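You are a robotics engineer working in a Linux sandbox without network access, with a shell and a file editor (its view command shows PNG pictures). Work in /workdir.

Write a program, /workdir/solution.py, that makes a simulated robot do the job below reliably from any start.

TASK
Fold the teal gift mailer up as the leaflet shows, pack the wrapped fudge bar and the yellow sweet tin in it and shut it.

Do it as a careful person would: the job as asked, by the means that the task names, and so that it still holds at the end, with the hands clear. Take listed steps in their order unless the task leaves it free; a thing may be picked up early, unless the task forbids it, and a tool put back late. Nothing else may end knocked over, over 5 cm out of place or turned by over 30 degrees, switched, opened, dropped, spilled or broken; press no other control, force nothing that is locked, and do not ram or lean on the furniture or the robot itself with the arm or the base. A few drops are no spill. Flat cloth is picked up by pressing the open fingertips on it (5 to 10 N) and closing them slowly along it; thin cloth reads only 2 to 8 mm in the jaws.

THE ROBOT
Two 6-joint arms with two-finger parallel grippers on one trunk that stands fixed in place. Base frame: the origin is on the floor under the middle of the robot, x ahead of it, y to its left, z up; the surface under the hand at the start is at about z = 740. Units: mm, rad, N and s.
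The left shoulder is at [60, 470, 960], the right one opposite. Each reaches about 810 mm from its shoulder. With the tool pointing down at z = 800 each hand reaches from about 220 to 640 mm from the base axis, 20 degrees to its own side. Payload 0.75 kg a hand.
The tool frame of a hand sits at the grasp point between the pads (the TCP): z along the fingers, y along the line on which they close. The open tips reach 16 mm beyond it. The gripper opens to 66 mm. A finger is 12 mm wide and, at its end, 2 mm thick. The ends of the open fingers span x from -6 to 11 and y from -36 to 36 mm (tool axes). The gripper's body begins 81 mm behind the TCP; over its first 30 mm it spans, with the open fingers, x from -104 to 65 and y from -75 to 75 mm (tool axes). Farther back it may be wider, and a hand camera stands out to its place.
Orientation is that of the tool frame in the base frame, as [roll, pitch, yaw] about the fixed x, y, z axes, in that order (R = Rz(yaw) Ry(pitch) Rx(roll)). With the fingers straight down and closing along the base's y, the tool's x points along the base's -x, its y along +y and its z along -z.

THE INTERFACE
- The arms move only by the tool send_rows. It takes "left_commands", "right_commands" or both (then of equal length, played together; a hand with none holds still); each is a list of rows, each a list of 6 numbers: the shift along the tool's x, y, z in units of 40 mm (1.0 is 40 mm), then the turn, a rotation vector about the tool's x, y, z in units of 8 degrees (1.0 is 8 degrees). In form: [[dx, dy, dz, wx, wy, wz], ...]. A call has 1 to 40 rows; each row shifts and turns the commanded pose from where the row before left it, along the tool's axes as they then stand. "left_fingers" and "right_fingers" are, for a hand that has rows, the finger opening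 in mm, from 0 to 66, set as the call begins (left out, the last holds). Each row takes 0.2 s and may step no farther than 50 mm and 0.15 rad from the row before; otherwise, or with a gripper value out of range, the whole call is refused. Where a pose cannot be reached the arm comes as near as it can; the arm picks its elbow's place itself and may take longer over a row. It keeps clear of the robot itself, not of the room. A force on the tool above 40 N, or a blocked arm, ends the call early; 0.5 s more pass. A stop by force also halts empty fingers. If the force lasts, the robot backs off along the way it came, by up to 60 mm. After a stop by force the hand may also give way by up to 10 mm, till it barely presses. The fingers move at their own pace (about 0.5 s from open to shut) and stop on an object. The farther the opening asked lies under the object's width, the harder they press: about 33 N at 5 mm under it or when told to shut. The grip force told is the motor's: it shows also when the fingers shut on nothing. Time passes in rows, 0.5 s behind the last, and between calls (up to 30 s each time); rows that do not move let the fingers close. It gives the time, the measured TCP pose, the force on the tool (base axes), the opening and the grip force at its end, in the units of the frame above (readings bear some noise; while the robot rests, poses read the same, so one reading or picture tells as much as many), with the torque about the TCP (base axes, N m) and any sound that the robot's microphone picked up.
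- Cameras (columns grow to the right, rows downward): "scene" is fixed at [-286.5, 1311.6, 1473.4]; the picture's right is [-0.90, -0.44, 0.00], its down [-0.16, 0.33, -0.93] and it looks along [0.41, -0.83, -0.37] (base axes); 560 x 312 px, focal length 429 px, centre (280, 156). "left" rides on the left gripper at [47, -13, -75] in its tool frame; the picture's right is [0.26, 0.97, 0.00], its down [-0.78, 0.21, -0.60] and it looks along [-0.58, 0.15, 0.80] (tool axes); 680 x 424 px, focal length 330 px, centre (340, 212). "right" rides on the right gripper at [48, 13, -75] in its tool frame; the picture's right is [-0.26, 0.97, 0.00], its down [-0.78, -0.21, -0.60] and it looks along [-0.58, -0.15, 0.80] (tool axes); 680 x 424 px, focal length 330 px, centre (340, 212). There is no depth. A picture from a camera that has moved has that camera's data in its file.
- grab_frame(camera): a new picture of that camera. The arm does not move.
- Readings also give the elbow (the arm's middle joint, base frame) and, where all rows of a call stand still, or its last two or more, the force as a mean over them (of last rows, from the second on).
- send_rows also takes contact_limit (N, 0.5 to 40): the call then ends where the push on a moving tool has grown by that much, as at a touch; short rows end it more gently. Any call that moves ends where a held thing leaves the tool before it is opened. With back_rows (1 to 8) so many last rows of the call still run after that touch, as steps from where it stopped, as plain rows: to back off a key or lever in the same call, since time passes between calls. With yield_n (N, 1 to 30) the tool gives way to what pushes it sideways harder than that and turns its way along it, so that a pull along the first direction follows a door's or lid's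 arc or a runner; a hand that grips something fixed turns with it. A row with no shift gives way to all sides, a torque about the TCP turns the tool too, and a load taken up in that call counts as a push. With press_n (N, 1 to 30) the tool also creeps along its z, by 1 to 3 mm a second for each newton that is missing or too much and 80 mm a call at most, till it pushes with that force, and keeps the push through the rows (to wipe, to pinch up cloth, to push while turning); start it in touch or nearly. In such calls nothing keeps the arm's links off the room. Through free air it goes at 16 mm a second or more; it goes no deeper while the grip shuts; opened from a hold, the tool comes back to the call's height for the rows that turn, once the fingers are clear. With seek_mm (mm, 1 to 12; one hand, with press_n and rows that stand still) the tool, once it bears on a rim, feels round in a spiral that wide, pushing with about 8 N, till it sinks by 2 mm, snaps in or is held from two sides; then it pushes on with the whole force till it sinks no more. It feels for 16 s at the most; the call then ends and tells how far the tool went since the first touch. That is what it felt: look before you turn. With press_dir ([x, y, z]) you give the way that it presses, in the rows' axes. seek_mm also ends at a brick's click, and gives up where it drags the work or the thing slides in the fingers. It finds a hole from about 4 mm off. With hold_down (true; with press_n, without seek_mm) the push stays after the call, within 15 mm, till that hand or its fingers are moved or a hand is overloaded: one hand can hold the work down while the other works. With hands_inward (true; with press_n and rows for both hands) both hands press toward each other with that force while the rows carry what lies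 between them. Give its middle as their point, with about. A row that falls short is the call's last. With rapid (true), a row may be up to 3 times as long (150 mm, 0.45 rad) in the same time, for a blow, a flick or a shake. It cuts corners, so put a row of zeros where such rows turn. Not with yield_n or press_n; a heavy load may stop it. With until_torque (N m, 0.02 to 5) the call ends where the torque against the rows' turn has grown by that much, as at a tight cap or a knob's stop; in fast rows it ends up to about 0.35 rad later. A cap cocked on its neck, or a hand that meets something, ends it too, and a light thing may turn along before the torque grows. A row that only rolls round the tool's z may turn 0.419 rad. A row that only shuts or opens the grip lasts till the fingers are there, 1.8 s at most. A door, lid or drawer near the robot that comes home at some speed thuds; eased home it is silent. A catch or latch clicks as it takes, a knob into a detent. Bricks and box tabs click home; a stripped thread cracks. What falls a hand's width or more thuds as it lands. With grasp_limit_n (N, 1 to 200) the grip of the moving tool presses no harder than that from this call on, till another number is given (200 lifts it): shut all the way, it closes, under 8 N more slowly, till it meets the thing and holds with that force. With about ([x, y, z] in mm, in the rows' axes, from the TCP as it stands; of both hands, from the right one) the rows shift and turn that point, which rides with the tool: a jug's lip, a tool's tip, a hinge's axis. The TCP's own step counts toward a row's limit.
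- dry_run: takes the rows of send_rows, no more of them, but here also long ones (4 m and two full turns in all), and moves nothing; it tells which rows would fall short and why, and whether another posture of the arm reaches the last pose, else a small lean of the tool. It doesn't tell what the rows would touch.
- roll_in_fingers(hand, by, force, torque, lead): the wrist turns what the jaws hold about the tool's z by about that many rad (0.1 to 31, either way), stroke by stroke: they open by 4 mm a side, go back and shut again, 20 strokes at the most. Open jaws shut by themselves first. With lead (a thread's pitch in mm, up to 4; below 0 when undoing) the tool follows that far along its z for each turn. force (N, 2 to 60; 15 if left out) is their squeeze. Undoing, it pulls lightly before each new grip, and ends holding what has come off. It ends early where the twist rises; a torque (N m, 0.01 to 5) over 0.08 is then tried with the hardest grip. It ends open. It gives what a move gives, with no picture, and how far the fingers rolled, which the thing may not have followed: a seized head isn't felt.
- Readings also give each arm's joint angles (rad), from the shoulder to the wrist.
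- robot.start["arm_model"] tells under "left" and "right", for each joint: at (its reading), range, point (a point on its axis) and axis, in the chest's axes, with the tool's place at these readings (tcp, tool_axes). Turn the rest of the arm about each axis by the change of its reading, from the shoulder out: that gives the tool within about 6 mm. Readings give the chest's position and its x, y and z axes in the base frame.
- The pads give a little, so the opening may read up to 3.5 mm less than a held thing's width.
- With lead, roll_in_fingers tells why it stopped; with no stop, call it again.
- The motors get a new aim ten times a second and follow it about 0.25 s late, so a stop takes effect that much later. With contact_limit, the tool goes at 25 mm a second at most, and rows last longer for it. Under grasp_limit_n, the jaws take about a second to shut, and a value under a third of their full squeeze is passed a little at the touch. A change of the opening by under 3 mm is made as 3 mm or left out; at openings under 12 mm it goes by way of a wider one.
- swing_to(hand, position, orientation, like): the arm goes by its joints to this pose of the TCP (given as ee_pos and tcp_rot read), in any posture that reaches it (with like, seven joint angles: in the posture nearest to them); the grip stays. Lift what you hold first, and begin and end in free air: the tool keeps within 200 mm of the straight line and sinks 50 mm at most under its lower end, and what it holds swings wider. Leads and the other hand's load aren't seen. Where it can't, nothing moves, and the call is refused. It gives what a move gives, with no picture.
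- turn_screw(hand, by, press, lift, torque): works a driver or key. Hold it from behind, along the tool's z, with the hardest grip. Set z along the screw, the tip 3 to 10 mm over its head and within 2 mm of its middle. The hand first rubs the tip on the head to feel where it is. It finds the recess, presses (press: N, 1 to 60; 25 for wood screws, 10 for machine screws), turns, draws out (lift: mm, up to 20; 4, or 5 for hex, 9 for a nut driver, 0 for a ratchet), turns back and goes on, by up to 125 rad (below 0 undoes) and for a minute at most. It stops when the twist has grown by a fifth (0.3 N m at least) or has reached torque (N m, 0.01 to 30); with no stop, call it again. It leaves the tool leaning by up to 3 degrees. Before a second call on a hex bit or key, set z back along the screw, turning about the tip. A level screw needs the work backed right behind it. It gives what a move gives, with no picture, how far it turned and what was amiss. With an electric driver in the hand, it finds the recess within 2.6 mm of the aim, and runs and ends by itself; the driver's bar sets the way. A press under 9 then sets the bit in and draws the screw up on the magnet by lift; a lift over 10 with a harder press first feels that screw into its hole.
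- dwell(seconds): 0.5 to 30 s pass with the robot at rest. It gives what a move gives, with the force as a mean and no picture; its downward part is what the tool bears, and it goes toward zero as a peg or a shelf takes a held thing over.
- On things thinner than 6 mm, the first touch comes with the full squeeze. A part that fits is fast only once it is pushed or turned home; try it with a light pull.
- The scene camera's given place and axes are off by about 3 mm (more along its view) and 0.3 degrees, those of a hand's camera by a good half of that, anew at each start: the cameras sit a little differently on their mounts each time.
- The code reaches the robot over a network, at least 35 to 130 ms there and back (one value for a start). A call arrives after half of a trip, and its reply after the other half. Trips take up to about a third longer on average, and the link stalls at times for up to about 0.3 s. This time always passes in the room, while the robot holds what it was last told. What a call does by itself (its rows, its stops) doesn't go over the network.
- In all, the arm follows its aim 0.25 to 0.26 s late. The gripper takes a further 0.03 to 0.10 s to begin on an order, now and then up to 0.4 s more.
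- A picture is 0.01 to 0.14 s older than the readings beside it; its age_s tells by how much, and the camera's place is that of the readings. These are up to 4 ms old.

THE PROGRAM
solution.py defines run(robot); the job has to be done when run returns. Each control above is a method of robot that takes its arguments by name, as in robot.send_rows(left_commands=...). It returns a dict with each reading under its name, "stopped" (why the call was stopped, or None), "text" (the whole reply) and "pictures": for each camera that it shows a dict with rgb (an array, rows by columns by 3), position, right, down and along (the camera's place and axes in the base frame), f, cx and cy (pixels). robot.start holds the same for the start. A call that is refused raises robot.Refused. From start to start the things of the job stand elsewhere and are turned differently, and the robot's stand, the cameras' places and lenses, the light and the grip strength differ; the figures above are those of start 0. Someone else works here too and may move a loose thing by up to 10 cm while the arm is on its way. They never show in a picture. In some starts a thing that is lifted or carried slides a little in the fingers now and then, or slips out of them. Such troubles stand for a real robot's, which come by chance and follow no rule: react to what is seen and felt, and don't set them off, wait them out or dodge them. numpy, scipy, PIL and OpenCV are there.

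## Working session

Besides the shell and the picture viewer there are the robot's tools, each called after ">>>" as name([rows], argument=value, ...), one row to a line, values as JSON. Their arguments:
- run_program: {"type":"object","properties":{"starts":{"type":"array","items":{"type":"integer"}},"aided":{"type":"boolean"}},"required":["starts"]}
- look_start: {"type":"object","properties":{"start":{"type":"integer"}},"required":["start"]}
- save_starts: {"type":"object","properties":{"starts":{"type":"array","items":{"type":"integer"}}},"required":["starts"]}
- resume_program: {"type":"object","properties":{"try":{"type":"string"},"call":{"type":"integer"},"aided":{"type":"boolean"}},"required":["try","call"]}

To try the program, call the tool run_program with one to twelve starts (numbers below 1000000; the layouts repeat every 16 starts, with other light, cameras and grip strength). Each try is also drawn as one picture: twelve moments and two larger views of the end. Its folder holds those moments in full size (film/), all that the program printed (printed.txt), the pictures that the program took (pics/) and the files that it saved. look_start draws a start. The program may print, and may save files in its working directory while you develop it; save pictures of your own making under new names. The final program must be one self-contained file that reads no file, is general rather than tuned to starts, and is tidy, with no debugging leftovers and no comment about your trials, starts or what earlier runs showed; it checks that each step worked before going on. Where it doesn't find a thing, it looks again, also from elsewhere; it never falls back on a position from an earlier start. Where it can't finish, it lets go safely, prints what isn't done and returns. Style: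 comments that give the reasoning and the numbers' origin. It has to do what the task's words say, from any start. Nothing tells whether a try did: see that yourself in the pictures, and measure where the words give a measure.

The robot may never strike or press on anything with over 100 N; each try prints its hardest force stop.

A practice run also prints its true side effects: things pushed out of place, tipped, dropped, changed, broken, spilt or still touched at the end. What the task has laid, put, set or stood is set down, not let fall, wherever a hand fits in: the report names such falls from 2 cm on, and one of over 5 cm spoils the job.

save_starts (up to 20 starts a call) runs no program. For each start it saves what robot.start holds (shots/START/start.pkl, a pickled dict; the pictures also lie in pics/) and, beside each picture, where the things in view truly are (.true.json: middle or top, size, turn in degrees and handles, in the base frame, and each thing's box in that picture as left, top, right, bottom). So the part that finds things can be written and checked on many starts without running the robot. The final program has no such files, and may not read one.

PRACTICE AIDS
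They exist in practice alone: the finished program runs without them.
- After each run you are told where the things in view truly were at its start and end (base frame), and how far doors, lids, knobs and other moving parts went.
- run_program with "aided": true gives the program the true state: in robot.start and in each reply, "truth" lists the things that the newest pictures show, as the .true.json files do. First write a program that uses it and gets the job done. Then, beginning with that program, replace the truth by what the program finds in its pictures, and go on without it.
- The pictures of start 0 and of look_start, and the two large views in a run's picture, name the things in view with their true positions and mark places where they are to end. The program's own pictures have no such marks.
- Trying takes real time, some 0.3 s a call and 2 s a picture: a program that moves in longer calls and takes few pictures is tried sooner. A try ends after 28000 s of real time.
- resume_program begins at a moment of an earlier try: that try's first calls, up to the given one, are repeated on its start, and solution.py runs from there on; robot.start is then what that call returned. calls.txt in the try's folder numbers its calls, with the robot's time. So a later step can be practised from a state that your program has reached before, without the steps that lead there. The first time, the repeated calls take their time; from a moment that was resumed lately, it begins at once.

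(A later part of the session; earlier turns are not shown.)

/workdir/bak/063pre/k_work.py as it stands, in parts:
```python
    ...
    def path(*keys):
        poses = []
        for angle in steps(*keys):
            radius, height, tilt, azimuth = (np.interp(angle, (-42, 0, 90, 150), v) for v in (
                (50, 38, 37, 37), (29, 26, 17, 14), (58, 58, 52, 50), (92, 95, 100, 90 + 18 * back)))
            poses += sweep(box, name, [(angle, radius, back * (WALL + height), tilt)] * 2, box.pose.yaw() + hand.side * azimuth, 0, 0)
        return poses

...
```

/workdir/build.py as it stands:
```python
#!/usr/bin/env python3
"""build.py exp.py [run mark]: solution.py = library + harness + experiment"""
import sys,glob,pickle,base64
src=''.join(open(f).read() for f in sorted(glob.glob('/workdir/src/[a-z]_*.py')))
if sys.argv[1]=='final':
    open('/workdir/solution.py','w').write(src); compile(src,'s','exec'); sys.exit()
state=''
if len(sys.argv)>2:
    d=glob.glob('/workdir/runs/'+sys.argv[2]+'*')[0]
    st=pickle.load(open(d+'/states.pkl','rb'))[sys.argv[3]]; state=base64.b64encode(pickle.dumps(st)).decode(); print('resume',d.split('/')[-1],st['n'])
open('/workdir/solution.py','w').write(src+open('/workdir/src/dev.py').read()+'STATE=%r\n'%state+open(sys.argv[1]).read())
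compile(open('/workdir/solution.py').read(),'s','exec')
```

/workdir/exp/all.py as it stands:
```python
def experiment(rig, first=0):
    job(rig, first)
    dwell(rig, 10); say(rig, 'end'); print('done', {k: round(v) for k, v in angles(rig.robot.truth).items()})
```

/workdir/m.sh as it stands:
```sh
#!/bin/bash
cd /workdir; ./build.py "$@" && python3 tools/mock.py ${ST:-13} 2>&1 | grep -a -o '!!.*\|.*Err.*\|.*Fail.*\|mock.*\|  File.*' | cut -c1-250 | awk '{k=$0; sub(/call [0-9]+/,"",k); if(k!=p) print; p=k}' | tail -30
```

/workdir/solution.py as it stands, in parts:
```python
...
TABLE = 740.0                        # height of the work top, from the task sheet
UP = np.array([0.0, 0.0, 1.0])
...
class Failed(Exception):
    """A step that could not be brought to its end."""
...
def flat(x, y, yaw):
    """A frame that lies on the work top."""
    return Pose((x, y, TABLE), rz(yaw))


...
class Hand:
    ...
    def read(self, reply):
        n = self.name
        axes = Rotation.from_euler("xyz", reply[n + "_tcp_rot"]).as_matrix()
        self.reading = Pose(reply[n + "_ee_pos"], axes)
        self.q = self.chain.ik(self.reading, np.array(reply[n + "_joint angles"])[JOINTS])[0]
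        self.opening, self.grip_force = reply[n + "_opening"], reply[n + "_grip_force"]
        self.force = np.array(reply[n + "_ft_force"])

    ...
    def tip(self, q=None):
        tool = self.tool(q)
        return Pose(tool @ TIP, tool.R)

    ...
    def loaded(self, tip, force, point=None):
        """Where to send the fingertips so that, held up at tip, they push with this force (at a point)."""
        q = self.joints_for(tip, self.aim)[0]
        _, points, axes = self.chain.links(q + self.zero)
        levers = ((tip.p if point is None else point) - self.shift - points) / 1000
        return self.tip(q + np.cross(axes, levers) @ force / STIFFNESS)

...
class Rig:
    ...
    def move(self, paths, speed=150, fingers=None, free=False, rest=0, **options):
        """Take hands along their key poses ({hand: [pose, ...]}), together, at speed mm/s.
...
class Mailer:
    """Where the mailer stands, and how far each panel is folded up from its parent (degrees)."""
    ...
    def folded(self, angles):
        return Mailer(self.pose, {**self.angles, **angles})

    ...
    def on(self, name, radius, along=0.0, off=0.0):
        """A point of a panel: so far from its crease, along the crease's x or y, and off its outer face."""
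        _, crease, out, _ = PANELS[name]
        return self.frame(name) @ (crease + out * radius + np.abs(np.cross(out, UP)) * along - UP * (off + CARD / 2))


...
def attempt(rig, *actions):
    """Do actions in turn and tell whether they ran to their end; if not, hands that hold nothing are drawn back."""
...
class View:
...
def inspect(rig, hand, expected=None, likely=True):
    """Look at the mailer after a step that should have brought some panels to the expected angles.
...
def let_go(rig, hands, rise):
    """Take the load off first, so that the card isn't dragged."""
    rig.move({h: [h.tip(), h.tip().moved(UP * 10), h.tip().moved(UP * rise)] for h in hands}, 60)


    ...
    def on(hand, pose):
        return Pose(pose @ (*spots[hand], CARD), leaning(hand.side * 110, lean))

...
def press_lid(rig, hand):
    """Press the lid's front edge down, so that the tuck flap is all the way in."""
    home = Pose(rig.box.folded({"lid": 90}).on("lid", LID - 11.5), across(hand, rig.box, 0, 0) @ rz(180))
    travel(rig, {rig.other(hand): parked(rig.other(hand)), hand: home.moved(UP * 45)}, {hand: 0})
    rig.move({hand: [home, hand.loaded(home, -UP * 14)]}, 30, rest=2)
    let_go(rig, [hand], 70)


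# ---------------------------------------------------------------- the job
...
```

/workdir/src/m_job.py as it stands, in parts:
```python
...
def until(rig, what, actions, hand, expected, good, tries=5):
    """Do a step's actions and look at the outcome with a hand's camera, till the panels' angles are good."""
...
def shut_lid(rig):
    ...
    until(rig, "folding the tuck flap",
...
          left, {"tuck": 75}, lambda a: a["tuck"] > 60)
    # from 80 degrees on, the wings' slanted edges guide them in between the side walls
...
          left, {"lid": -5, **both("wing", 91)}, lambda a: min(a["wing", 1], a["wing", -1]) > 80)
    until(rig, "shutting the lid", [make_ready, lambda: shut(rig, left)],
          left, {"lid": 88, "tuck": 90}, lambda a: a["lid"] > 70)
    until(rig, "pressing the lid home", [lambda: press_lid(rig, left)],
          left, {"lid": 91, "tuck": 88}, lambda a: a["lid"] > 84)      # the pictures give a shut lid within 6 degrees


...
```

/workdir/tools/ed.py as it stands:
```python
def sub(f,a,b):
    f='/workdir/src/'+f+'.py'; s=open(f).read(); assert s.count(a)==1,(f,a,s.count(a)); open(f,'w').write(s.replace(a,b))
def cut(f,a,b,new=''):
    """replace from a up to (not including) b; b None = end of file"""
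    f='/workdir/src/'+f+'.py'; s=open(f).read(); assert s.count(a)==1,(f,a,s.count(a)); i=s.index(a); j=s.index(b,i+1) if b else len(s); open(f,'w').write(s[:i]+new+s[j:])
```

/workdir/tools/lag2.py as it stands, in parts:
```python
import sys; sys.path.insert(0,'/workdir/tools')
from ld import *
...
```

```bash
cd /workdir; cat runs/083*/log.txt | cut -c1-220
```

```text
mark 6 608
== shutting the lid
609 pin_side.travel:10 o16.8 r[   0 -118   93] e[0 1 1] | FW 90 BW 90 LID -7 TF 74 lO 90 lT 90 lI 90 lW 91 rO 90 rT 90 rI 90 rW 91 | 368,91,-8
610 pin_side.place:11 o16.8 r[   0 -100   62] e[ 0  0 -1] |  | 368,91,-8
611 pin_side:12 o21.3 r[  1 -83  54] e[12 17 39] | rT 91 | 368,93,-8
613 shut.place:28 l[ 51 -24 169] e[0 1 2] | rT 92 rI 88 | 368,93,-8
614 shut:29 l[-10 -24 132] e[5 1 5] | BW 91 LID 28 TF 77 | 368,93,-8
615 shut:31 o60.5 l[ -8 -25 130] e[5 0 3] | LID 31 | 368,93,-8
616 shut:34 o60.9 l[-24 -24 108] e[6 1 5] | LID 47 TF 81 | 368,93,-8
617 shut:34 o60.9 l[-29 -25  96] e[6 0 5] | LID 55 | 368,93,-8
618 shut:34 o60.5 l[-29 -26  83] e[ 4 -1  4] | LID 65 | 368,93,-8
619 shut:34 o60.5 l[-28 -27  77] e[ 3 -2  5] | LID 70 | 368,93,-8
620 shut:38 o48.3 l[-28 -27  80] e[ 4 -2  3] | FW 91 LID 74 TF 84 | 368,93,-8
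621 shut:38 o56.7 l[-33 -26  78] e[ 7 -1  4] | LID 78 TF 73 rT 93 rI 87 | 368,93,-8
622 shut:38 o64.0 l[-36 -26  74] e[ 9 -1  6] | LID 83 TF 69 | 368,93,-8
623 shut:39 o63.3 l[-36 -25  71] e[12 -5 14] | LID 86 TF 52 | 368,93,-8
624 shut.let_go:40 o63.7 l[-33 -24 141] e[3 1 0] | LID 49 TF 57 | 368,93,-8
625 shut.let_go:41 o18.2 r[  1 -86 123] e[ 0  1 -1] |  | 368,95,-8
628 seen 1 0.005 x 368(+2) y 94(-2) yaw -8(+0) LID 49(-0) TF 57(-1) rI 93(+6)
== shutting the lid
629 pin_side.travel:10 o18.2 r[  -1 -118   93] e[-1  1  0] | rFE 90 | 368,95,-8
630 pin_side.place:11 o18.2 r[  -3 -100   61] e[-3  0 -1] |  | 368,95,-8
631 pin_side.place:11 o18.2 r[ -3 -99  62] e[-3  1 -1] |  | 368,95,-8
632 pin_side.place:11 o18.2 r[   0 -100   62] e[ 0  0 -1] |  | 368,95,-8
633 pin_side:12 o21.0 r[  2 -84  54] e[13 16 39] |  | 368,95,-8
635 pinch_tuck.place:2 o25.5 l[-62  53 118] e[0 1 0] |  | 368,95,-8
636 pinch_tuck.pinch:3 o1.8 l[-60  53 119] e[1 1 1] |  | 368,95,-8
638 reopen:5 o1.8 l[ 21  52 187] e[1 0 2] | BW 90 LID 1 | 368,95,-9
639 drop_lid:4 o19.9 l[ 20  52 187] e[0 0 2] |  | 368,95,-9
640 drop_lid:5 o19.9 l[  5 147 195] e[ 2  2 -1] |  | 368,95,-9
641 reopen.let_go:8 o17.8 r[  3 -87 124] e[2 0 0] |  | 369,97,-8
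644 seen 1 0.000 x 370(+3) y 97(-1) yaw -8(+0) LID -0(-2) lW 91(+1) rI 93(+6) rW 90(-0)
646 pin_side.place:11 o17.8 r[   0 -102   61] e[ 0 -2 -2] |  | 369,97,-8
647 pin_side.place:11 o17.8 r[   0 -101   60] e[ 0 -1 -3] |  | 369,97,-8
648 pin_side.place:11 o17.8 r[   1 -100   63] e[1 0 0] |  | 369,97,-8
649 pin_side.place:11 o17.8 r[  0 -99  64] e[0 1 1] |  | 369,97,-8
650 pin_side:12 o21.7 r[  1 -83  53] e[12 17 39] |  | 369,100,-8
652 shut.place:28 l[ 42 -25 175] e[4 0 5] |  | 369,100,-8
653 shut.place:28 l[ 40 -24 171] e[2 1 1] | TF 62 | 369,100,-8
654 shut.place:28 l[ 38 -25 171] e[0 0 2] |  | 369,100,-8
655 shut:29 l[-16 -24 129] e[1 1 3] | BW 91 LID 33 TF 71 | 369,100,-8
656 shut:31 o39.2 l[ -9 -27 116] e[-2 -2  2] | LID 39 TF 115 | 369,100,-8
657 shut:34 o38.1 l[-20 -26  95] e[ 0 -1  2] | LID 53 TF 120 rT 94 rI 86 | 369,100,-8
658 shut:34 o37.4 l[-24 -26  87] e[ 0 -1  4] | LID 60 | 369,100,-8
659 shut:34 o37.8 l[-27 -27  76] e[-3 -2  2] | LID 72 TF 114 | 369,100,-8
660 shut:34 o38.1 l[-28 -27  71] e[-4 -2  1] | BW 90 LID 79 TF 112 | 369,100,-8
661 shut:38 o47.9 l[-30 -25  78] e[3 0 2] | LID 77 TF 100 | 369,99,-8
662 shut:38 o56.3 l[-36 -24  76] e[5 1 3] | BW 91 LID 81 TF 98 | 369,99,-8
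663 shut:38 o64.8 l[-39 -24  72] e[6 1 4] | FW 89 LID 86 TF 94 | 369,100,-8
664 shut:39 o64.0 l[-41 -23  66] e[ 8 -2 11] | LID 91 TF 88 | 369,100,-8
665 shut.let_go:40 o64.4 l[-40 -22 135] e[ 0  1 -1] |  | 369,100,-8
666 shut.let_go:41 o18.2 r[  1 -86 124] e[1 1 1] |  | 369,101,-8
669 seen 1 0.000 x 369(+2) y 99(-4) yaw -8(+0) LID 86(-5) TF 92(+4)? rI 93(+7)
671 seen 2 0.000 x 369(+2) y 100(-2) yaw -8(+0) LID 87(-4) TF 90(+2) lFE 81(-9) rI 93(+7)
mark shutting the lid 671
== pressing the lid home
672 press_lid.travel:3 l[-38  -1 108] e[ 2 -1  1] | lFE 90 | 369,101,-8
673 press_lid:4 l[-39   1  60] e[ 7 -6 12] |  | 369,101,-8
674 press_lid.let_go:5 l[-39   1 128] e[ 1  0 -1] |  | 369,101,-8
676 seen 1 0.000 x 369(+3) y 100(-2) yaw -8(+0) LID 84(-8) TF 89(+1)? rI 93(+7)
678 seen 2 0.000 x 369(+3) y 100(-2) yaw -8(+0) LID 83(-9) TF 89(+1) rI 93(+7)
== pressing the lid home
680 press_lid:4 l[-40   1  60] e[ 7 -6 12] |  | 369,101,-8
681 press_lid.let_go:5 l[-40   0 129] e[-1  0  0] |  | 369,101,-8
683 seen 1 0.000 x 369(+2) y 99(-3) yaw -8(+0) LID 87(-4) TF 89(+1)? rI 93(+7)
685 seen 2 0.000 x 369(+2) y 100(-3) yaw -8(+0) LID 87(-4) TF 90(+2) rI 93(+7)
mark pressing the lid home 685
687 end |  | 369,101,-8
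```

```bash
cd /workdir; grep -ah "press_lid:[0-9]" runs/0[5-8]*/log.txt | sed 's/.*l\[\([^]]*\)\] e.*/\1/' | awk '{print $3}' | sort -n | uniq -c; grep -ah -A6 "press_lid:[0-9]" runs/0[5-8]*/log.txt | grep -a seen | grep -ao "LID [0-9]*([^)]*)" | sort | uniq -c
```

```text
      1 41
      1 46
      2 49
      5 58
      3 59
     12 60
      1 86
      1 LID 101(+9)
      1 LID 108(+17)
      1 LID 124(+32)
      1 LID 36(-1)
      1 LID 50(-2)
      1 LID 51(-2)
      1 LID 52(-1)
      1 LID 53(+0)
      1 LID 53(+1)
      1 LID 83(-9)
      1 LID 84(-8)
      1 LID 86(-5)
      1 LID 86(-6)
      4 LID 87(-4)
      1 LID 87(-5)
     13 LID 88(-3)
      3 LID 88(-4)
      5 LID 89(-2)
      4 LID 89(-3)
      1 LID 93(+1)
      1 LID 96(+4)
      1 LID 98(+7)
```

```bash
cd /workdir; python3 - <<'E'
import sys; sys.path.insert(0,'/workdir/tools')
from ed import *
sub('l_close','''    rig.move({hand: [home, hand.loaded(home, -UP * 14)]}, 30, rest=2)
    let_go(rig, [hand], 70)''','''    rig.move({hand: [home, hand.loaded(home, -UP * 14)]}, 30, rest=2)
    if hand.tip().p[2] > home.p[2] + 3:
        raise Failed("the lid does not go down")
    let_go(rig, [hand], 70)''')
s=open('src/m_job.py').read()
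i=s.index('    until(rig, "pressing the lid home"'); j=s.index('\n\nSTAGES')
s=s[:i]+'''    # A shut lid shows no outline of its own: the finger feels that it is home, and the picture that it stays down.
    for _ in range(4):
        pressed = attempt(rig, lambda: press_lid(rig, left))
        if inspect(rig, left, {"lid": 91, "tuck": 88})["lid"] > 78 and pressed:
            return
    raise Failed("the lid does not stay shut")
'''+s[j:]
open('src/m_job.py','w').write(s)
E
sed -n '/^def shut_lid/,$p' src/m_job.py; ./m.sh exp/all.py 2>&1 | tail -15; awk 'length>125{print FILENAME": "FNR}' src/[a-z]_*.py; ./build.py final; python3 -c "
exec(open('solution.py').read()); print(Mailer(flat(0,0,0)).folded({'back':90,'lid':90}).on('lid',92)[2]-TABLE)"
```

```text
def shut_lid(rig):
    """Leaflet steps 6 and 7. One hand holds the lid while the other folds a flap of it."""
    left, right = rig.hands

    def in_reach():
        if not stands_at(rig.box, PACKING, 35, 11):
            drop_lid(rig, right)
            hold_at(rig, right, PACKING)
            drop_front(rig, right)

    def hold_lid(hand):
        if not (hand.holds and grips_card(hand)):
            drop_lid(rig, hand)
            inspect(rig, hand)
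            take_lid(rig, hand)
            drop_lid(rig, rig.other(hand))
            inspect(rig, rig.other(hand), {"lid": 2})

    def fold_wings():
        try:
            for hand in rig.hands:
                if rig.box.angles["wing", hand.side] <= 80:
                    hold_lid(rig.other(hand))
                    fold_wing(rig, hand)
                    inspect(rig, hand, {("wing", hand.side): 91})
        finally:
            drop_lid(rig, left)
            drop_lid(rig, right)

    def make_ready():
        """After a miss the lid hangs half shut, and a wing may be bent out."""
        if rig.box.angles["lid"] > 20:
            reopen(rig, left)
            inspect(rig, left, {"lid": 0, **both("wing", 91)})
        in_reach()
        fold_wings()

    until(rig, "folding the tuck flap",
          [in_reach, lambda: hold_lid(right), lambda: pinch_tuck(rig, left, 50), lambda: fold_tuck(rig, left)],
          left, {"tuck": 75}, lambda a: a["tuck"] > 60)
    # from 80 degrees on, the wings' slanted edges guide them in between the side walls
    until(rig, "folding the wings", [in_reach, fold_wings],
          left, {"lid": -5, **both("wing", 91)}, lambda a: min(a["wing", 1], a["wing", -1]) > 80)
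    until(rig, "shutting the lid", [make_ready, lambda: shut(rig, left)],
          left, {"lid": 88, "tuck": 90}, lambda a: a["lid"] > 70)
    # A shut lid shows no outline of its own: the finger feels that it is home, and the picture that it stays down.
    for _ in range(4):
        pressed = attempt(rig, lambda: press_lid(rig, left))
        if inspect(rig, left, {"lid": 91, "tuck": 88})["lid"] > 78 and pressed:
            return
    raise Failed("the lid does not stay shut")


STAGES = [("finding the blank", survey), ("making room", clear_table), ("front and back wall", raise_walls),
          ("ears", fold_ears), ("side walls", fold_sides), ("packing", pack_things), ("shutting the lid", shut_lid)]


def run(robot):
    rig, todo = Rig(robot), list(STAGES)
    try:
        while todo:
            todo[0][1](rig)
            todo.pop(0)
        print("The mailer is folded, packed and shut.")
    except (Failed, robot.Refused) as trouble:
        print("Stopped, as %s. Not done: %s." % (trouble, "; ".join(name for name, _ in todo)))
        withdraw(rig, rig.hands)
    attempt(rig, lambda: park(rig))
!! call 74 {'right wrist leaflet': 10}
!! call 76 {'right wrist leaflet': 8}
!! call 80 {'right wrist leaflet': 0}
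!! call 90 {'left rail platform': 10}
!! call 91 {'left rail platform': 8}
!! call 94 {'left rail platform': 8, 'hands': 14}
!! call 95 {'left rail platform': 8, 'hands': 13}
!! call 97 {'left rail platform': 8, 'hands': 14}
!! call 98 {'left rail platform': 10}
!! call 110 {'left d405 platform': 8}
mock time 952 s, 404 calls
63.5
```

```bash
cd /workdir; sed -i 's/home.p\[2\] + 3:/home.p[2] + 2:/' src/l_close.py; rm -rf bak/081; cp -r src bak/084; cat exp/all.py; ./build.py exp/all.py
```

```text
def experiment(rig, first=0):
    job(rig, first)
    dwell(rig, 10); say(rig, 'end'); print('done', {k: round(v) for k, v in angles(rig.robot.truth).items()})
```

>>> run_program(starts=[196,197,198,199,200,201,202,203,204,205,206,207], aided=true)

```text
start 196: the program ran to its end; ended at 1143 s after 510 calls; force stops 0; side effects: none; picture: runs/084_start196/film.png
truly, at the start (base frame, mm): teal gift mailer middle [272.0, -151.0, 741.0], turned -93.0 degrees; wrapped fudge bar middle [307.0, 142.0, 749.0], turned 5.0 degrees; teal gift mailer inside top [276.0, -151.0, 743.0], turned -93.0 degrees; yellow sweet tin middle [496.0, 116.0, 749.0], turned 43.0 degrees; teal gift mailer right lid wing middle [433.0, -259.0, 741.0], turned to 0.0 degrees (shut 90.0, open 0.0); teal gift mailer right back ear middle [349.0, -263.0, 741.0], turned to 0.0 degrees (shut 90.0, open 0.0); teal gift mailer left inner wall middle [281.0, 35.0, 741.0], turned to 0.0 degrees (shut 90.0, open 0.0); teal gift mailer lid middle [438.0, -159.0, 741.0], turned to -0.0 degrees (shut 90.0, open 0.0); teal gift mailer back wall middle [356.0, -155.0, 741.0], turned to -0.0 degrees (shut 90.0, open 0.0); teal gift mailer left wall top middle [279.0, 2.0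, 741.0], turned to 0.0 degrees (shut 90.0, open 0.0); teal gift mailer left back ear middle [360.0, -47.0, 741.0], turned to 0.0 degrees (shut 90.0, open 0.0); teal gift mailer left outer wall middle [278.0, -32.0, 741.0], turned to -0.0 degrees (shut 90.0, open 0.0); teal gift mailer right outer wall middle [266.0, -270.0, 741.0], turned to -0.0 degrees (shut 90.0, open 0.0); teal gift mailer tuck flap middle [516.0, -163.0, 741.0], turned to -0.0 degrees (shut 90.0, open 0.0); teal gift mailer right wall top middle [264.0, -304.0, 741.0], turned to 0.0 degrees (shut 90.0, open 0.0); teal gift mailer right inner wall middle [262.0, -337.0, 741.0], turned to 0.0 degrees (shut 90.0, open 0.0)
truly, at the end (base frame, mm): teal gift mailer left wall top middle [379.0, 186.0, 803.0], turned to 88.4 degrees (shut 90.0, open 0.0); teal gift mailer left front ear middle [348.0, 189.0, 771.0], turned to 89.5 degrees (shut 90.0, open 0.0); teal gift mailer lid middle [370.0, 101.0, 800.0], turned to 91.3 degrees (shut 90.0, open 0.0); teal gift mailer left lid wing middle [379.0, 177.0, 778.0], turned to 90.3 degrees (shut 90.0, open 0.0); teal gift mailer left outer wall middle [379.0, 189.0, 772.0], turned to 89.5 degrees (shut 90.0, open 0.0); teal gift mailer left inner wall middle [378.0, 182.0, 773.0], turned to 90.9 degrees (shut 90.0, open 0.0); teal gift mailer front wall middle [316.0, 107.0, 772.0], turned to 89.2 degrees (shut 90.0, open 0.0); teal gift mailer tuck flap middle [319.0, 106.0, 771.0], turned to 88.3 degrees (shut 90.0, open 0.0); teal gift mailer right wall top middle [360.0, 16.0, 802.0], turned to 93.4 degrees (shut 90.0, open 0.0); teal gift mailer back wall middle [422.0, 95.0, 772.0], turned to 91.2 degrees (shut 90.0, open 0.0); teal gift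 mailer right lid wing middle [362.0, 25.0, 778.0], turned to 92.3 degrees (shut 90.0, open 0.0); teal gift mailer right inner wall middle [361.0, 20.0, 772.0], turned to 86.0 degrees (shut 90.0, open 0.0); teal gift mailer right outer wall middle [360.0, 13.0, 772.0], turned to 89.6 degrees (shut 90.0, open 0.0); leaflet middle [578.0, -569.0, 873.0], turned -85.0 degrees
truly, parts that move: teal gift mailer right lid wing turns from 90 (shut) to 0 (open) degrees: 0 at the start, 0 to 172 on the way, 92.3 at the end; teal gift mailer right back ear turns from 90 (shut) to 0 (open) degrees: 0 at the start, -38.8 to 158.1 on the way, 89.5 at the end; teal gift mailer left inner wall turns from 90 (shut) to 0 (open) degrees: 0 at the start, 0 to 115.7 on the way, 90.9 at the end; teal gift mailer lid turns from 90 (shut) to 0 (open) degrees: -0 at the start, -56.3 to 91.4 on the way, 91.3 at the end; teal gift mailer back wall turns from 90 (shut) to 0 (open) degrees: -0 at the start, -0 to 151.7 on the way, 91.2 at the end; teal gift mailer left wall top turns from 90 (shut) to 0 (open) degrees: 0 at the start, -0.5 to 99.5 on the way, 88.4 at the end; teal gift mailer left back ear turns from 90 (shut) to 0 (open) degrees: 0 at the start, -38.8 to 156 on the way, 89.5 at the end; teal gift mailer left outer wall turns from 90 (shut) to 0 (open) degrees: -0 at the start, -0.3 to 90.4 on the way, 89.5 at the end
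done {'lT': 88, 'lFE': 90, 'LID': 91, 'lW': 90, 'lO': 90, 'lI': 91, 'FW': 89, 'lBE': 90, 'TF': 88, 'rT': 93, 'BW': 91, 'rW': 92}
tries 18 trouble 1

start 197: the program ran to its end; ended at 1129 s after 488 calls; force stops 0; side effects: none; picture: runs/084_start197/film.png
truly, at the start (base frame, mm): teal gift mailer middle [304.0, -176.0, 741.0], turned -82.0 degrees; wrapped fudge bar middle [360.0, 157.0, 749.0], turned -10.0 degrees; teal gift mailer inside top [308.0, -176.0, 743.0], turned -82.0 degrees; yellow sweet tin middle [486.0, 172.0, 749.0], turned 43.0 degrees; teal gift mailer left inner wall middle [279.0, 8.0, 741.0], turned to 0.0 degrees (shut 90.0, open 0.0); teal gift mailer back wall middle [387.0, -165.0, 741.0], turned to -0.0 degrees (shut 90.0, open 0.0); teal gift mailer left wall top middle [284.0, -25.0, 741.0], turned to 0.0 degrees (shut 90.0, open 0.0); teal gift mailer front wall middle [221.0, -187.0, 741.0], turned to 0.0 degrees (shut 90.0, open 0.0); teal gift mailer left outer wall middle [288.0, -59.0, 741.0], turned to -0.0 degrees (shut 90.0, open 0.0); teal gift mailer left back ear middle [371.0, -58.0, 741.0], turned to 0.0 degrees (shut 90.0, open 0.0); teal gift mailer left front ear middle [208.0, -80.0, 741.0], turned to -0.0 degrees (shut 90.0, open 0.0); teal gift mailer right outer wall middle [319.0, -294.0, 741.0], turned to -0.0 degrees (shut 90.0, open 0.0); teal gift mailer right back ear middle [400.0, -273.0, 741.0], turned to 0.0 degrees (shut 90.0, open 0.0); teal gift mailer right front ear middle [236.0, -295.0, 741.0], turned to -0.0 degrees (shut 90.0, open 0.0); teal gift mailer lid middle [469.0, -155.0, 741.0], turned to -0.0 degrees (shut 90.0, open 0.0); teal gift mailer right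 wall top middle [324.0, -328.0, 741.0], turned to 0.0 degrees (shut 90.0, open 0.0)
truly, at the end (base frame, mm): teal gift mailer middle [377.0, 87.0, 741.0], turned -96.0 degrees; teal gift mailer left wall top middle [386.0, 171.0, 803.0], turned to 88.7 degrees (shut 90.0, open 0.0); teal gift mailer left lid wing middle [386.0, 163.0, 778.0], turned to 91.2 degrees (shut 90.0, open 0.0); teal gift mailer left outer wall middle [387.0, 175.0, 772.0], turned to 89.5 degrees (shut 90.0, open 0.0); teal gift mailer lid middle [377.0, 87.0, 800.0], turned to 91.3 degrees (shut 90.0, open 0.0); teal gift mailer front wall middle [323.0, 92.0, 772.0], turned to 89.2 degrees (shut 90.0, open 0.0); teal gift mailer tuck flap middle [326.0, 92.0, 771.0], turned to 88.2 degrees (shut 90.0, open 0.0); teal gift mailer back wall middle [430.0, 81.0, 772.0], turned to 91.2 degrees (shut 90.0, open 0.0); teal gift mailer right wall top middle [368.0, 2.0, 802.0], turned to 93.6 degrees (shut 90.0, open 0.0); teal gift mailer right inner wall middle [368.0, 6.0, 772.0], turned to 85.7 degrees (shut 90.0, open 0.0); teal gift mailer right outer wall middle [368.0, -1.0, 772.0], turned to 89.6 degrees (shut 90.0, open 0.0); leaflet middle [587.0, -600.0, 873.0], turned -94.0 degrees
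truly, parts that move: teal gift mailer left inner wall turns from 90 (shut) to 0 (open) degrees: 0 at the start, -0.1 to 110 on the way, 90.6 at the end; teal gift mailer back wall turns from 90 (shut) to 0 (open) degrees: -0 at the start, -0 to 151.5 on the way, 91.2 at the end; teal gift mailer left wall top turns from 90 (shut) to 0 (open) degrees: 0 at the start, 0 to 99.6 on the way, 88.7 at the end; teal gift mailer front wall turns from 90 (shut) to 0 (open) degrees: 0 at the start, 0 to 150.7 on the way, 89.2 at the end; teal gift mailer left outer wall turns from 90 (shut) to 0 (open) degrees: -0 at the start, -0.1 to 90.4 on the way, 89.5 at the end; teal gift mailer left back ear turns from 90 (shut) to 0 (open) degrees: 0 at the start, -37.8 to 156.1 on the way, 89.5 at the end; teal gift mailer left front ear turns from 90 (shut) to 0 (open) degrees: -0 at the start, -42.9 to 159.9 on the way, 89.5 at the end; teal gift mailer right outer wall turns from 90 (shut) to 0 (open) degrees: -0 at the start, -0 to 90.4 on the way, 89.6 at the end
done {'lT': 89, 'lFE': 90, 'lW': 91, 'lO': 90, 'LID': 91, 'lI': 91, 'lBE': 90, 'FW': 89, 'TF': 88, 'BW': 91, 'rT': 94, 'rW': 91}
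tries 18 trouble 0

start 198: the program ran to its end; ended at 1175 s after 538 calls; force stops 0; side effects: none; picture: runs/084_start198/film.png
truly, at the start (base frame, mm): teal gift mailer middle [368.0, -170.0, 741.0], turned -88.0 degrees; wrapped fudge bar middle [337.0, 178.0, 749.0], turned -28.0 degrees; teal gift mailer inside top [372.0, -170.0, 743.0], turned -88.0 degrees; yellow sweet tin middle [469.0, 84.0, 749.0], turned 2.0 degrees; teal gift mailer left inner wall middle [363.0, 16.0, 741.0], turned to 0.0 degrees (shut 90.0, open 0.0); teal gift mailer left wall top middle [364.0, -18.0, 741.0], turned to 0.0 degrees (shut 90.0, open 0.0); teal gift mailer right outer wall middle [372.0, -289.0, 741.0], turned to -0.0 degrees (shut 90.0, open 0.0); teal gift mailer right wall top middle [373.0, -323.0, 741.0], turned to 0.0 degrees (shut 90.0, open 0.0); teal gift mailer right front ear middle [289.0, -281.0, 741.0], turned to -0.0 degrees (shut 90.0, open 0.0); teal gift mailer left outer wall middle [365.0, -51.0, 741.0], turned to -0.0 degrees (shut 90.0, open 0.0); teal gift mailer right back ear middle [454.0, -277.0, 741.0], turned to 0.0 degrees (shut 90.0, open 0.0); teal gift mailer right inner wall middle [373.0, -356.0, 741.0], turned to 0.0 degrees (shut 90.0, open 0.0); teal gift mailer front wall middle [285.0, -173.0, 741.0], turned to 0.0 degrees (shut 90.0, open 0.0); teal gift mailer left front ear middle [283.0, -64.0, 741.0], turned to -0.0 degrees (shut 90.0, open 0.0); teal gift mailer back wall middle [453.0, -168.0, 741.0], turned to -0.0 degrees (shut 90.0, open 0.0); teal gift mailer left back ear middle [448.0, -60.0, 741.0], turned to 0.0 degrees (shut 90.0, open 0.0)
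truly, at the end (base frame, mm): teal gift mailer left wall top middle [376.0, 180.0, 803.0], turned to 90.0 degrees (shut 90.0, open 0.0); teal gift mailer left lid wing middle [375.0, 171.0, 778.0], turned to 91.0 degrees (shut 90.0, open 0.0); teal gift mailer lid middle [364.0, 95.0, 800.0], turned to 91.3 degrees (shut 90.0, open 0.0); teal gift mailer left outer wall middle [376.0, 183.0, 772.0], turned to 89.5 degrees (shut 90.0, open 0.0); teal gift mailer left inner wall middle [375.0, 176.0, 773.0], turned to 89.4 degrees (shut 90.0, open 0.0); teal gift mailer front wall middle [311.0, 103.0, 772.0], turned to 89.2 degrees (shut 90.0, open 0.0); teal gift mailer tuck flap middle [314.0, 102.0, 771.0], turned to 88.3 degrees (shut 90.0, open 0.0); teal gift mailer back wall middle [416.0, 88.0, 772.0], turned to 91.2 degrees (shut 90.0, open 0.0); teal gift mailer right wall top middle [352.0, 11.0, 802.0], turned to 93.8 degrees (shut 90.0, open 0.0); teal gift mailer right lid wing middle [355.0, 19.0, 778.0], turned to 90.9 degrees (shut 90.0, open 0.0); leaflet middle [527.0, -540.0, 873.0], turned -97.0 degrees; teal gift mailer right inner wall middle [353.0, 15.0, 772.0], turned to 85.6 degrees (shut 90.0, open 0.0); teal gift mailer right outer wall middle [352.0, 8.0, 772.0], turned to 89.6 degrees (shut 90.0, open 0.0)
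truly, parts that move: teal gift mailer left inner wall turns from 90 (shut) to 0 (open) degrees: 0 at the start, -0.1 to 102.9 on the way, 89.4 at the end; teal gift mailer left wall top turns from 90 (shut) to 0 (open) degrees: 0 at the start, -0.2 to 99.7 on the way, 90 at the end; teal gift mailer right outer wall turns from 90 (shut) to 0 (open) degrees: -0 at the start, -0 to 90.4 on the way, 89.6 at the end; teal gift mailer right wall top turns from 90 (shut) to 0 (open) degrees: 0 at the start, 0 to 95 on the way, 93.8 at the end; teal gift mailer right front ear turns from 90 (shut) to 0 (open) degrees: -0 at the start, -25.7 to 160.3 on the way, 89.5 at the end; teal gift mailer left outer wall turns from 90 (shut) to 0 (open) degrees: -0 at the start, -0 to 90.4 on the way, 89.5 at the end; teal gift mailer right back ear turns from 90 (shut) to 0 (open) degrees: 0 at the start, -28.4 to 156.6 on the way, 89.5 at the end; teal gift mailer right inner wall turns from 90 (shut) to 0 (open) degrees: 0 at the start, -0.1 to 121.9 on the way, 85.6 at the end
done {'lT': 90, 'lFE': 90, 'lW': 91, 'LID': 91, 'lO': 90, 'lI': 89, 'lBE': 90, 'FW': 89, 'TF': 88, 'BW': 91, 'rT': 94, 'rW': 91}
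tries 19 trouble 1

start 199: the program ran to its end; ended at 1097 s after 494 calls; force stops 0; side effects: none; picture: runs/084_start199/film.png
truly, at the start (base frame, mm): teal gift mailer middle [349.0, -185.0, 741.0], turned -93.0 degrees; wrapped fudge bar middle [279.0, 118.0, 749.0], turned 13.0 degrees; teal gift mailer inside top [353.0, -185.0, 743.0], turned -93.0 degrees; yellow sweet tin middle [489.0, 167.0, 749.0], turned 29.0 degrees; teal gift mailer front wall middle [266.0, -180.0, 741.0], turned to 0.0 degrees (shut 90.0, open 0.0); teal gift mailer left inner wall middle [360.0, 1.0, 741.0], turned to 0.0 degrees (shut 90.0, open 0.0); teal gift mailer left front ear middle [273.0, -72.0, 741.0], turned to -0.0 degrees (shut 90.0, open 0.0); teal gift mailer left outer wall middle [356.0, -66.0, 741.0], turned to -0.0 degrees (shut 90.0, open 0.0); teal gift mailer left wall top middle [358.0, -33.0, 741.0], turned to 0.0 degrees (shut 90.0, open 0.0); teal gift mailer back wall middle [433.0, -190.0, 741.0], turned to -0.0 degrees (shut 90.0, open 0.0); teal gift mailer left back ear middle [438.0, -82.0, 741.0], turned to 0.0 degrees (shut 90.0, open 0.0); teal gift mailer right front ear middle [260.0, -289.0, 741.0], turned to -0.0 degrees (shut 90.0, open 0.0); teal gift mailer right outer wall middle [342.0, -304.0, 741.0], turned to -0.0 degrees (shut 90.0, open 0.0); teal gift mailer right back ear middle [425.0, -298.0, 741.0], turned to 0.0 degrees (shut 90.0, open 0.0); teal gift mailer right wall top middle [340.0, -338.0, 741.0], turned to 0.0 degrees (shut 90.0, open 0.0); teal gift mailer lid middle [516.0, -195.0, 741.0], turned to -0.0 degrees (shut 90.0, open 0.0)
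truly, at the end (base frame, mm): teal gift mailer middle [366.0, 96.0, 741.0], turned -96.0 degrees; teal gift mailer left wall top middle [375.0, 181.0, 802.0], turned to 92.3 degrees (shut 90.0, open 0.0); teal gift mailer left lid wing middle [375.0, 172.0, 778.0], turned to 92.2 degrees (shut 90.0, open 0.0); teal gift mailer lid middle [366.0, 96.0, 800.0], turned to 91.3 degrees (shut 90.0, open 0.0); teal gift mailer left outer wall middle [375.0, 184.0, 772.0], turned to 89.6 degrees (shut 90.0, open 0.0); teal gift mailer left inner wall middle [374.0, 177.0, 772.0], turned to 87.1 degrees (shut 90.0, open 0.0); teal gift mailer front wall middle [312.0, 102.0, 772.0], turned to 89.2 degrees (shut 90.0, open 0.0); teal gift mailer tuck flap middle [315.0, 101.0, 771.0], turned to 88.2 degrees (shut 90.0, open 0.0); teal gift mailer back wall middle [418.0, 90.0, 772.0], turned to 91.2 degrees (shut 90.0, open 0.0); teal gift mailer right wall top middle [357.0, 11.0, 802.0], turned to 93.6 degrees (shut 90.0, open 0.0); teal gift mailer right lid wing middle [359.0, 20.0, 778.0], turned to 91.1 degrees (shut 90.0, open 0.0); teal gift mailer right inner wall middle [357.0, 15.0, 772.0], turned to 85.7 degrees (shut 90.0, open 0.0); teal gift mailer right outer wall middle [356.0, 8.0, 772.0], turned to 89.6 degrees (shut 90.0, open 0.0); leaflet middle [533.0, -555.0, 873.0], turned -96.0 degrees
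truly, parts that move: teal gift mailer front wall turns from 90 (shut) to 0 (open) degrees: 0 at the start, 0 to 151.8 on the way, 89.2 at the end; teal gift mailer left inner wall turns from 90 (shut) to 0 (open) degrees: 0 at the start, 0 to 117.4 on the way, 87.1 at the end; teal gift mailer left front ear turns from 90 (shut) to 0 (open) degrees: -0 at the start, -47.4 to 156.4 on the way, 89.5 at the end; teal gift mailer left outer wall turns from 90 (shut) to 0 (open) degrees: -0 at the start, -0 to 90.4 on the way, 89.6 at the end; teal gift mailer left wall top turns from 90 (shut) to 0 (open) degrees: 0 at the start, -0.4 to 99.7 on the way, 92.3 at the end; teal gift mailer back wall turns from 90 (shut) to 0 (open) degrees: -0 at the start, -0 to 151.6 on the way, 91.2 at the end; teal gift mailer left back ear turns from 90 (shut) to 0 (open) degrees: 0 at the start, -38.6 to 156.7 on the way, 89.5 at the end; teal gift mailer right front ear turns from 90 (shut) to 0 (open) degrees: -0 at the start, -47.4 to 155.4 on the way, 89.5 at the end
done {'lT': 92, 'lFE': 90, 'lW': 92, 'LID': 91, 'lO': 90, 'lI': 87, 'lBE': 90, 'FW': 89, 'TF': 88, 'BW': 91, 'rT': 94, 'rW': 91}
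tries 18 trouble 0

start 200: the program ran to its end; ended at 1154 s after 523 calls; force stops 0; side effects: none; picture: runs/084_start200/film.png
truly, at the start (base frame, mm): teal gift mailer middle [327.0, -101.0, 741.0], turned -84.0 degrees; wrapped fudge bar middle [305.0, 221.0, 749.0], turned -18.0 degrees; teal gift mailer inside top [331.0, -100.0, 743.0], turned -84.0 degrees; yellow sweet tin middle [497.0, 180.0, 749.0], turned -5.0 degrees; teal gift mailer right back ear middle [420.0, -200.0, 741.0], turned to 0.0 degrees (shut 90.0, open 0.0); teal gift mailer right outer wall middle [339.0, -219.0, 741.0], turned to -0.0 degrees (shut 90.0, open 0.0); teal gift mailer back wall middle [411.0, -92.0, 741.0], turned to -0.0 degrees (shut 90.0, open 0.0); teal gift mailer right wall top middle [343.0, -253.0, 741.0], turned to 0.0 degrees (shut 90.0, open 0.0); teal gift mailer right inner wall middle [346.0, -286.0, 741.0], turned to 0.0 degrees (shut 90.0, open 0.0); teal gift mailer right lid wing middle [503.0, -183.0, 741.0], turned to 0.0 degrees (shut 90.0, open 0.0); teal gift mailer lid middle [493.0, -84.0, 741.0], turned to -0.0 degrees (shut 90.0, open 0.0); teal gift mailer left back ear middle [399.0, 16.0, 741.0], turned to 0.0 degrees (shut 90.0, open 0.0); teal gift mailer left outer wall middle [315.0, 18.0, 741.0], turned to -0.0 degrees (shut 90.0, open 0.0); teal gift mailer left inner wall middle [309.0, 84.0, 741.0], turned to 0.0 degrees (shut 90.0, open 0.0); teal gift mailer tuck flap middle [571.0, -76.0, 741.0], turned to -0.0 degrees (shut 90.0, open 0.0); teal gift mailer left lid wing middle [483.0, 15.0, 741.0], turned to 0.0 degrees (shut 90.0, open 0.0)
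truly, at the end (base frame, mm): teal gift mailer left wall top middle [380.0, 182.0, 803.0], turned to 87.0 degrees (shut 90.0, open 0.0); teal gift mailer left lid wing middle [380.0, 174.0, 778.0], turned to 90.7 degrees (shut 90.0, open 0.0); teal gift mailer lid middle [372.0, 97.0, 800.0], turned to 91.4 degrees (shut 90.0, open 0.0); teal gift mailer left outer wall middle [380.0, 185.0, 772.0], turned to 89.6 degrees (shut 90.0, open 0.0); teal gift mailer left inner wall middle [380.0, 178.0, 773.0], turned to 92.4 degrees (shut 90.0, open 0.0); teal gift mailer front wall middle [318.0, 103.0, 772.0], turned to 89.2 degrees (shut 90.0, open 0.0); teal gift mailer tuck flap middle [321.0, 103.0, 771.0], turned to 88.2 degrees (shut 90.0, open 0.0); teal gift mailer back wall middle [424.0, 92.0, 772.0], turned to 91.2 degrees (shut 90.0, open 0.0); teal gift mailer right wall top middle [362.0, 13.0, 803.0], turned to 90.2 degrees (shut 90.0, open 0.0); teal gift mailer right inner wall middle [363.0, 16.0, 773.0], turned to 89.1 degrees (shut 90.0, open 0.0); teal gift mailer right outer wall middle [362.0, 9.0, 772.0], turned to 89.5 degrees (shut 90.0, open 0.0); leaflet middle [532.0, -599.0, 873.0], turned -78.0 degrees
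truly, parts that move: teal gift mailer right back ear turns from 90 (shut) to 0 (open) degrees: 0 at the start, -33.2 to 157.7 on the way, 89.5 at the end; teal gift mailer right outer wall turns from 90 (shut) to 0 (open) degrees: -0 at the start, -0 to 90.4 on the way, 89.5 at the end; teal gift mailer back wall turns from 90 (shut) to 0 (open) degrees: -0 at the start, -0 to 150.2 on the way, 91.2 at the end; teal gift mailer right wall top turns from 90 (shut) to 0 (open) degrees: 0 at the start, 0 to 96.5 on the way, 90.2 at the end; teal gift mailer right inner wall turns from 90 (shut) to 0 (open) degrees: 0 at the start, 0 to 121.6 on the way, 89.1 at the end; teal gift mailer right lid wing turns from 90 (shut) to 0 (open) degrees: 0 at the start, 0 to 172 on the way, 92.6 at the end; teal gift mailer lid turns from 90 (shut) to 0 (open) degrees: -0 at the start, -53.9 to 91.4 on the way, 91.4 at the end; teal gift mailer left back ear turns from 90 (shut) to 0 (open) degrees: 0 at the start, -33.2 to 152.1 on the way, 89.5 at the end
done {'lT': 87, 'lW': 91, 'LID': 91, 'lO': 90, 'lI': 92, 'lBE': 90, 'FW': 89, 'TF': 88, 'BW': 91, 'rT': 90, 'rW': 93, 'rI': 89}
tries 19 trouble 1

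start 201: the program ran to its end; ended at 1175 s after 517 calls; force stops 0; side effects: none; picture: runs/084_start201/film.png
truly, at the start (base frame, mm): teal gift mailer middle [316.0, -120.0, 741.0], turned -73.0 degrees; wrapped fudge bar middle [336.0, 177.0, 749.0], turned 16.0 degrees; teal gift mailer inside top [320.0, -119.0, 743.0], turned -73.0 degrees; yellow sweet tin middle [525.0, 184.0, 749.0], turned 1.0 degrees; teal gift mailer left inner wall middle [261.0, 58.0, 741.0], turned to 0.0 degrees (shut 90.0, open 0.0); teal gift mailer left back ear middle [363.0, 8.0, 741.0], turned to 0.0 degrees (shut 90.0, open 0.0); teal gift mailer left wall top middle [271.0, 26.0, 741.0], turned to 0.0 degrees (shut 90.0, open 0.0); teal gift mailer left outer wall middle [281.0, -6.0, 741.0], turned to -0.0 degrees (shut 90.0, open 0.0); teal gift mailer left lid wing middle [446.0, 24.0, 741.0], turned to 0.0 degrees (shut 90.0, open 0.0); teal gift mailer front wall middle [236.0, -145.0, 741.0], turned to 0.0 degrees (shut 90.0, open 0.0); teal gift mailer right outer wall middle [351.0, -234.0, 741.0], turned to -0.0 degrees (shut 90.0, open 0.0); teal gift mailer right front ear middle [269.0, -248.0, 741.0], turned to -0.0 degrees (shut 90.0, open 0.0); teal gift mailer back wall middle [396.0, -96.0, 741.0], turned to -0.0 degrees (shut 90.0, open 0.0); teal gift mailer right wall top middle [361.0, -266.0, 741.0], turned to 0.0 degrees (shut 90.0, open 0.0); teal gift mailer left front ear middle [205.0, -41.0, 741.0], turned to -0.0 degrees (shut 90.0, open 0.0); teal gift mailer right back ear middle [427.0, -200.0, 741.0], turned to 0.0 degrees (shut 90.0, open 0.0)
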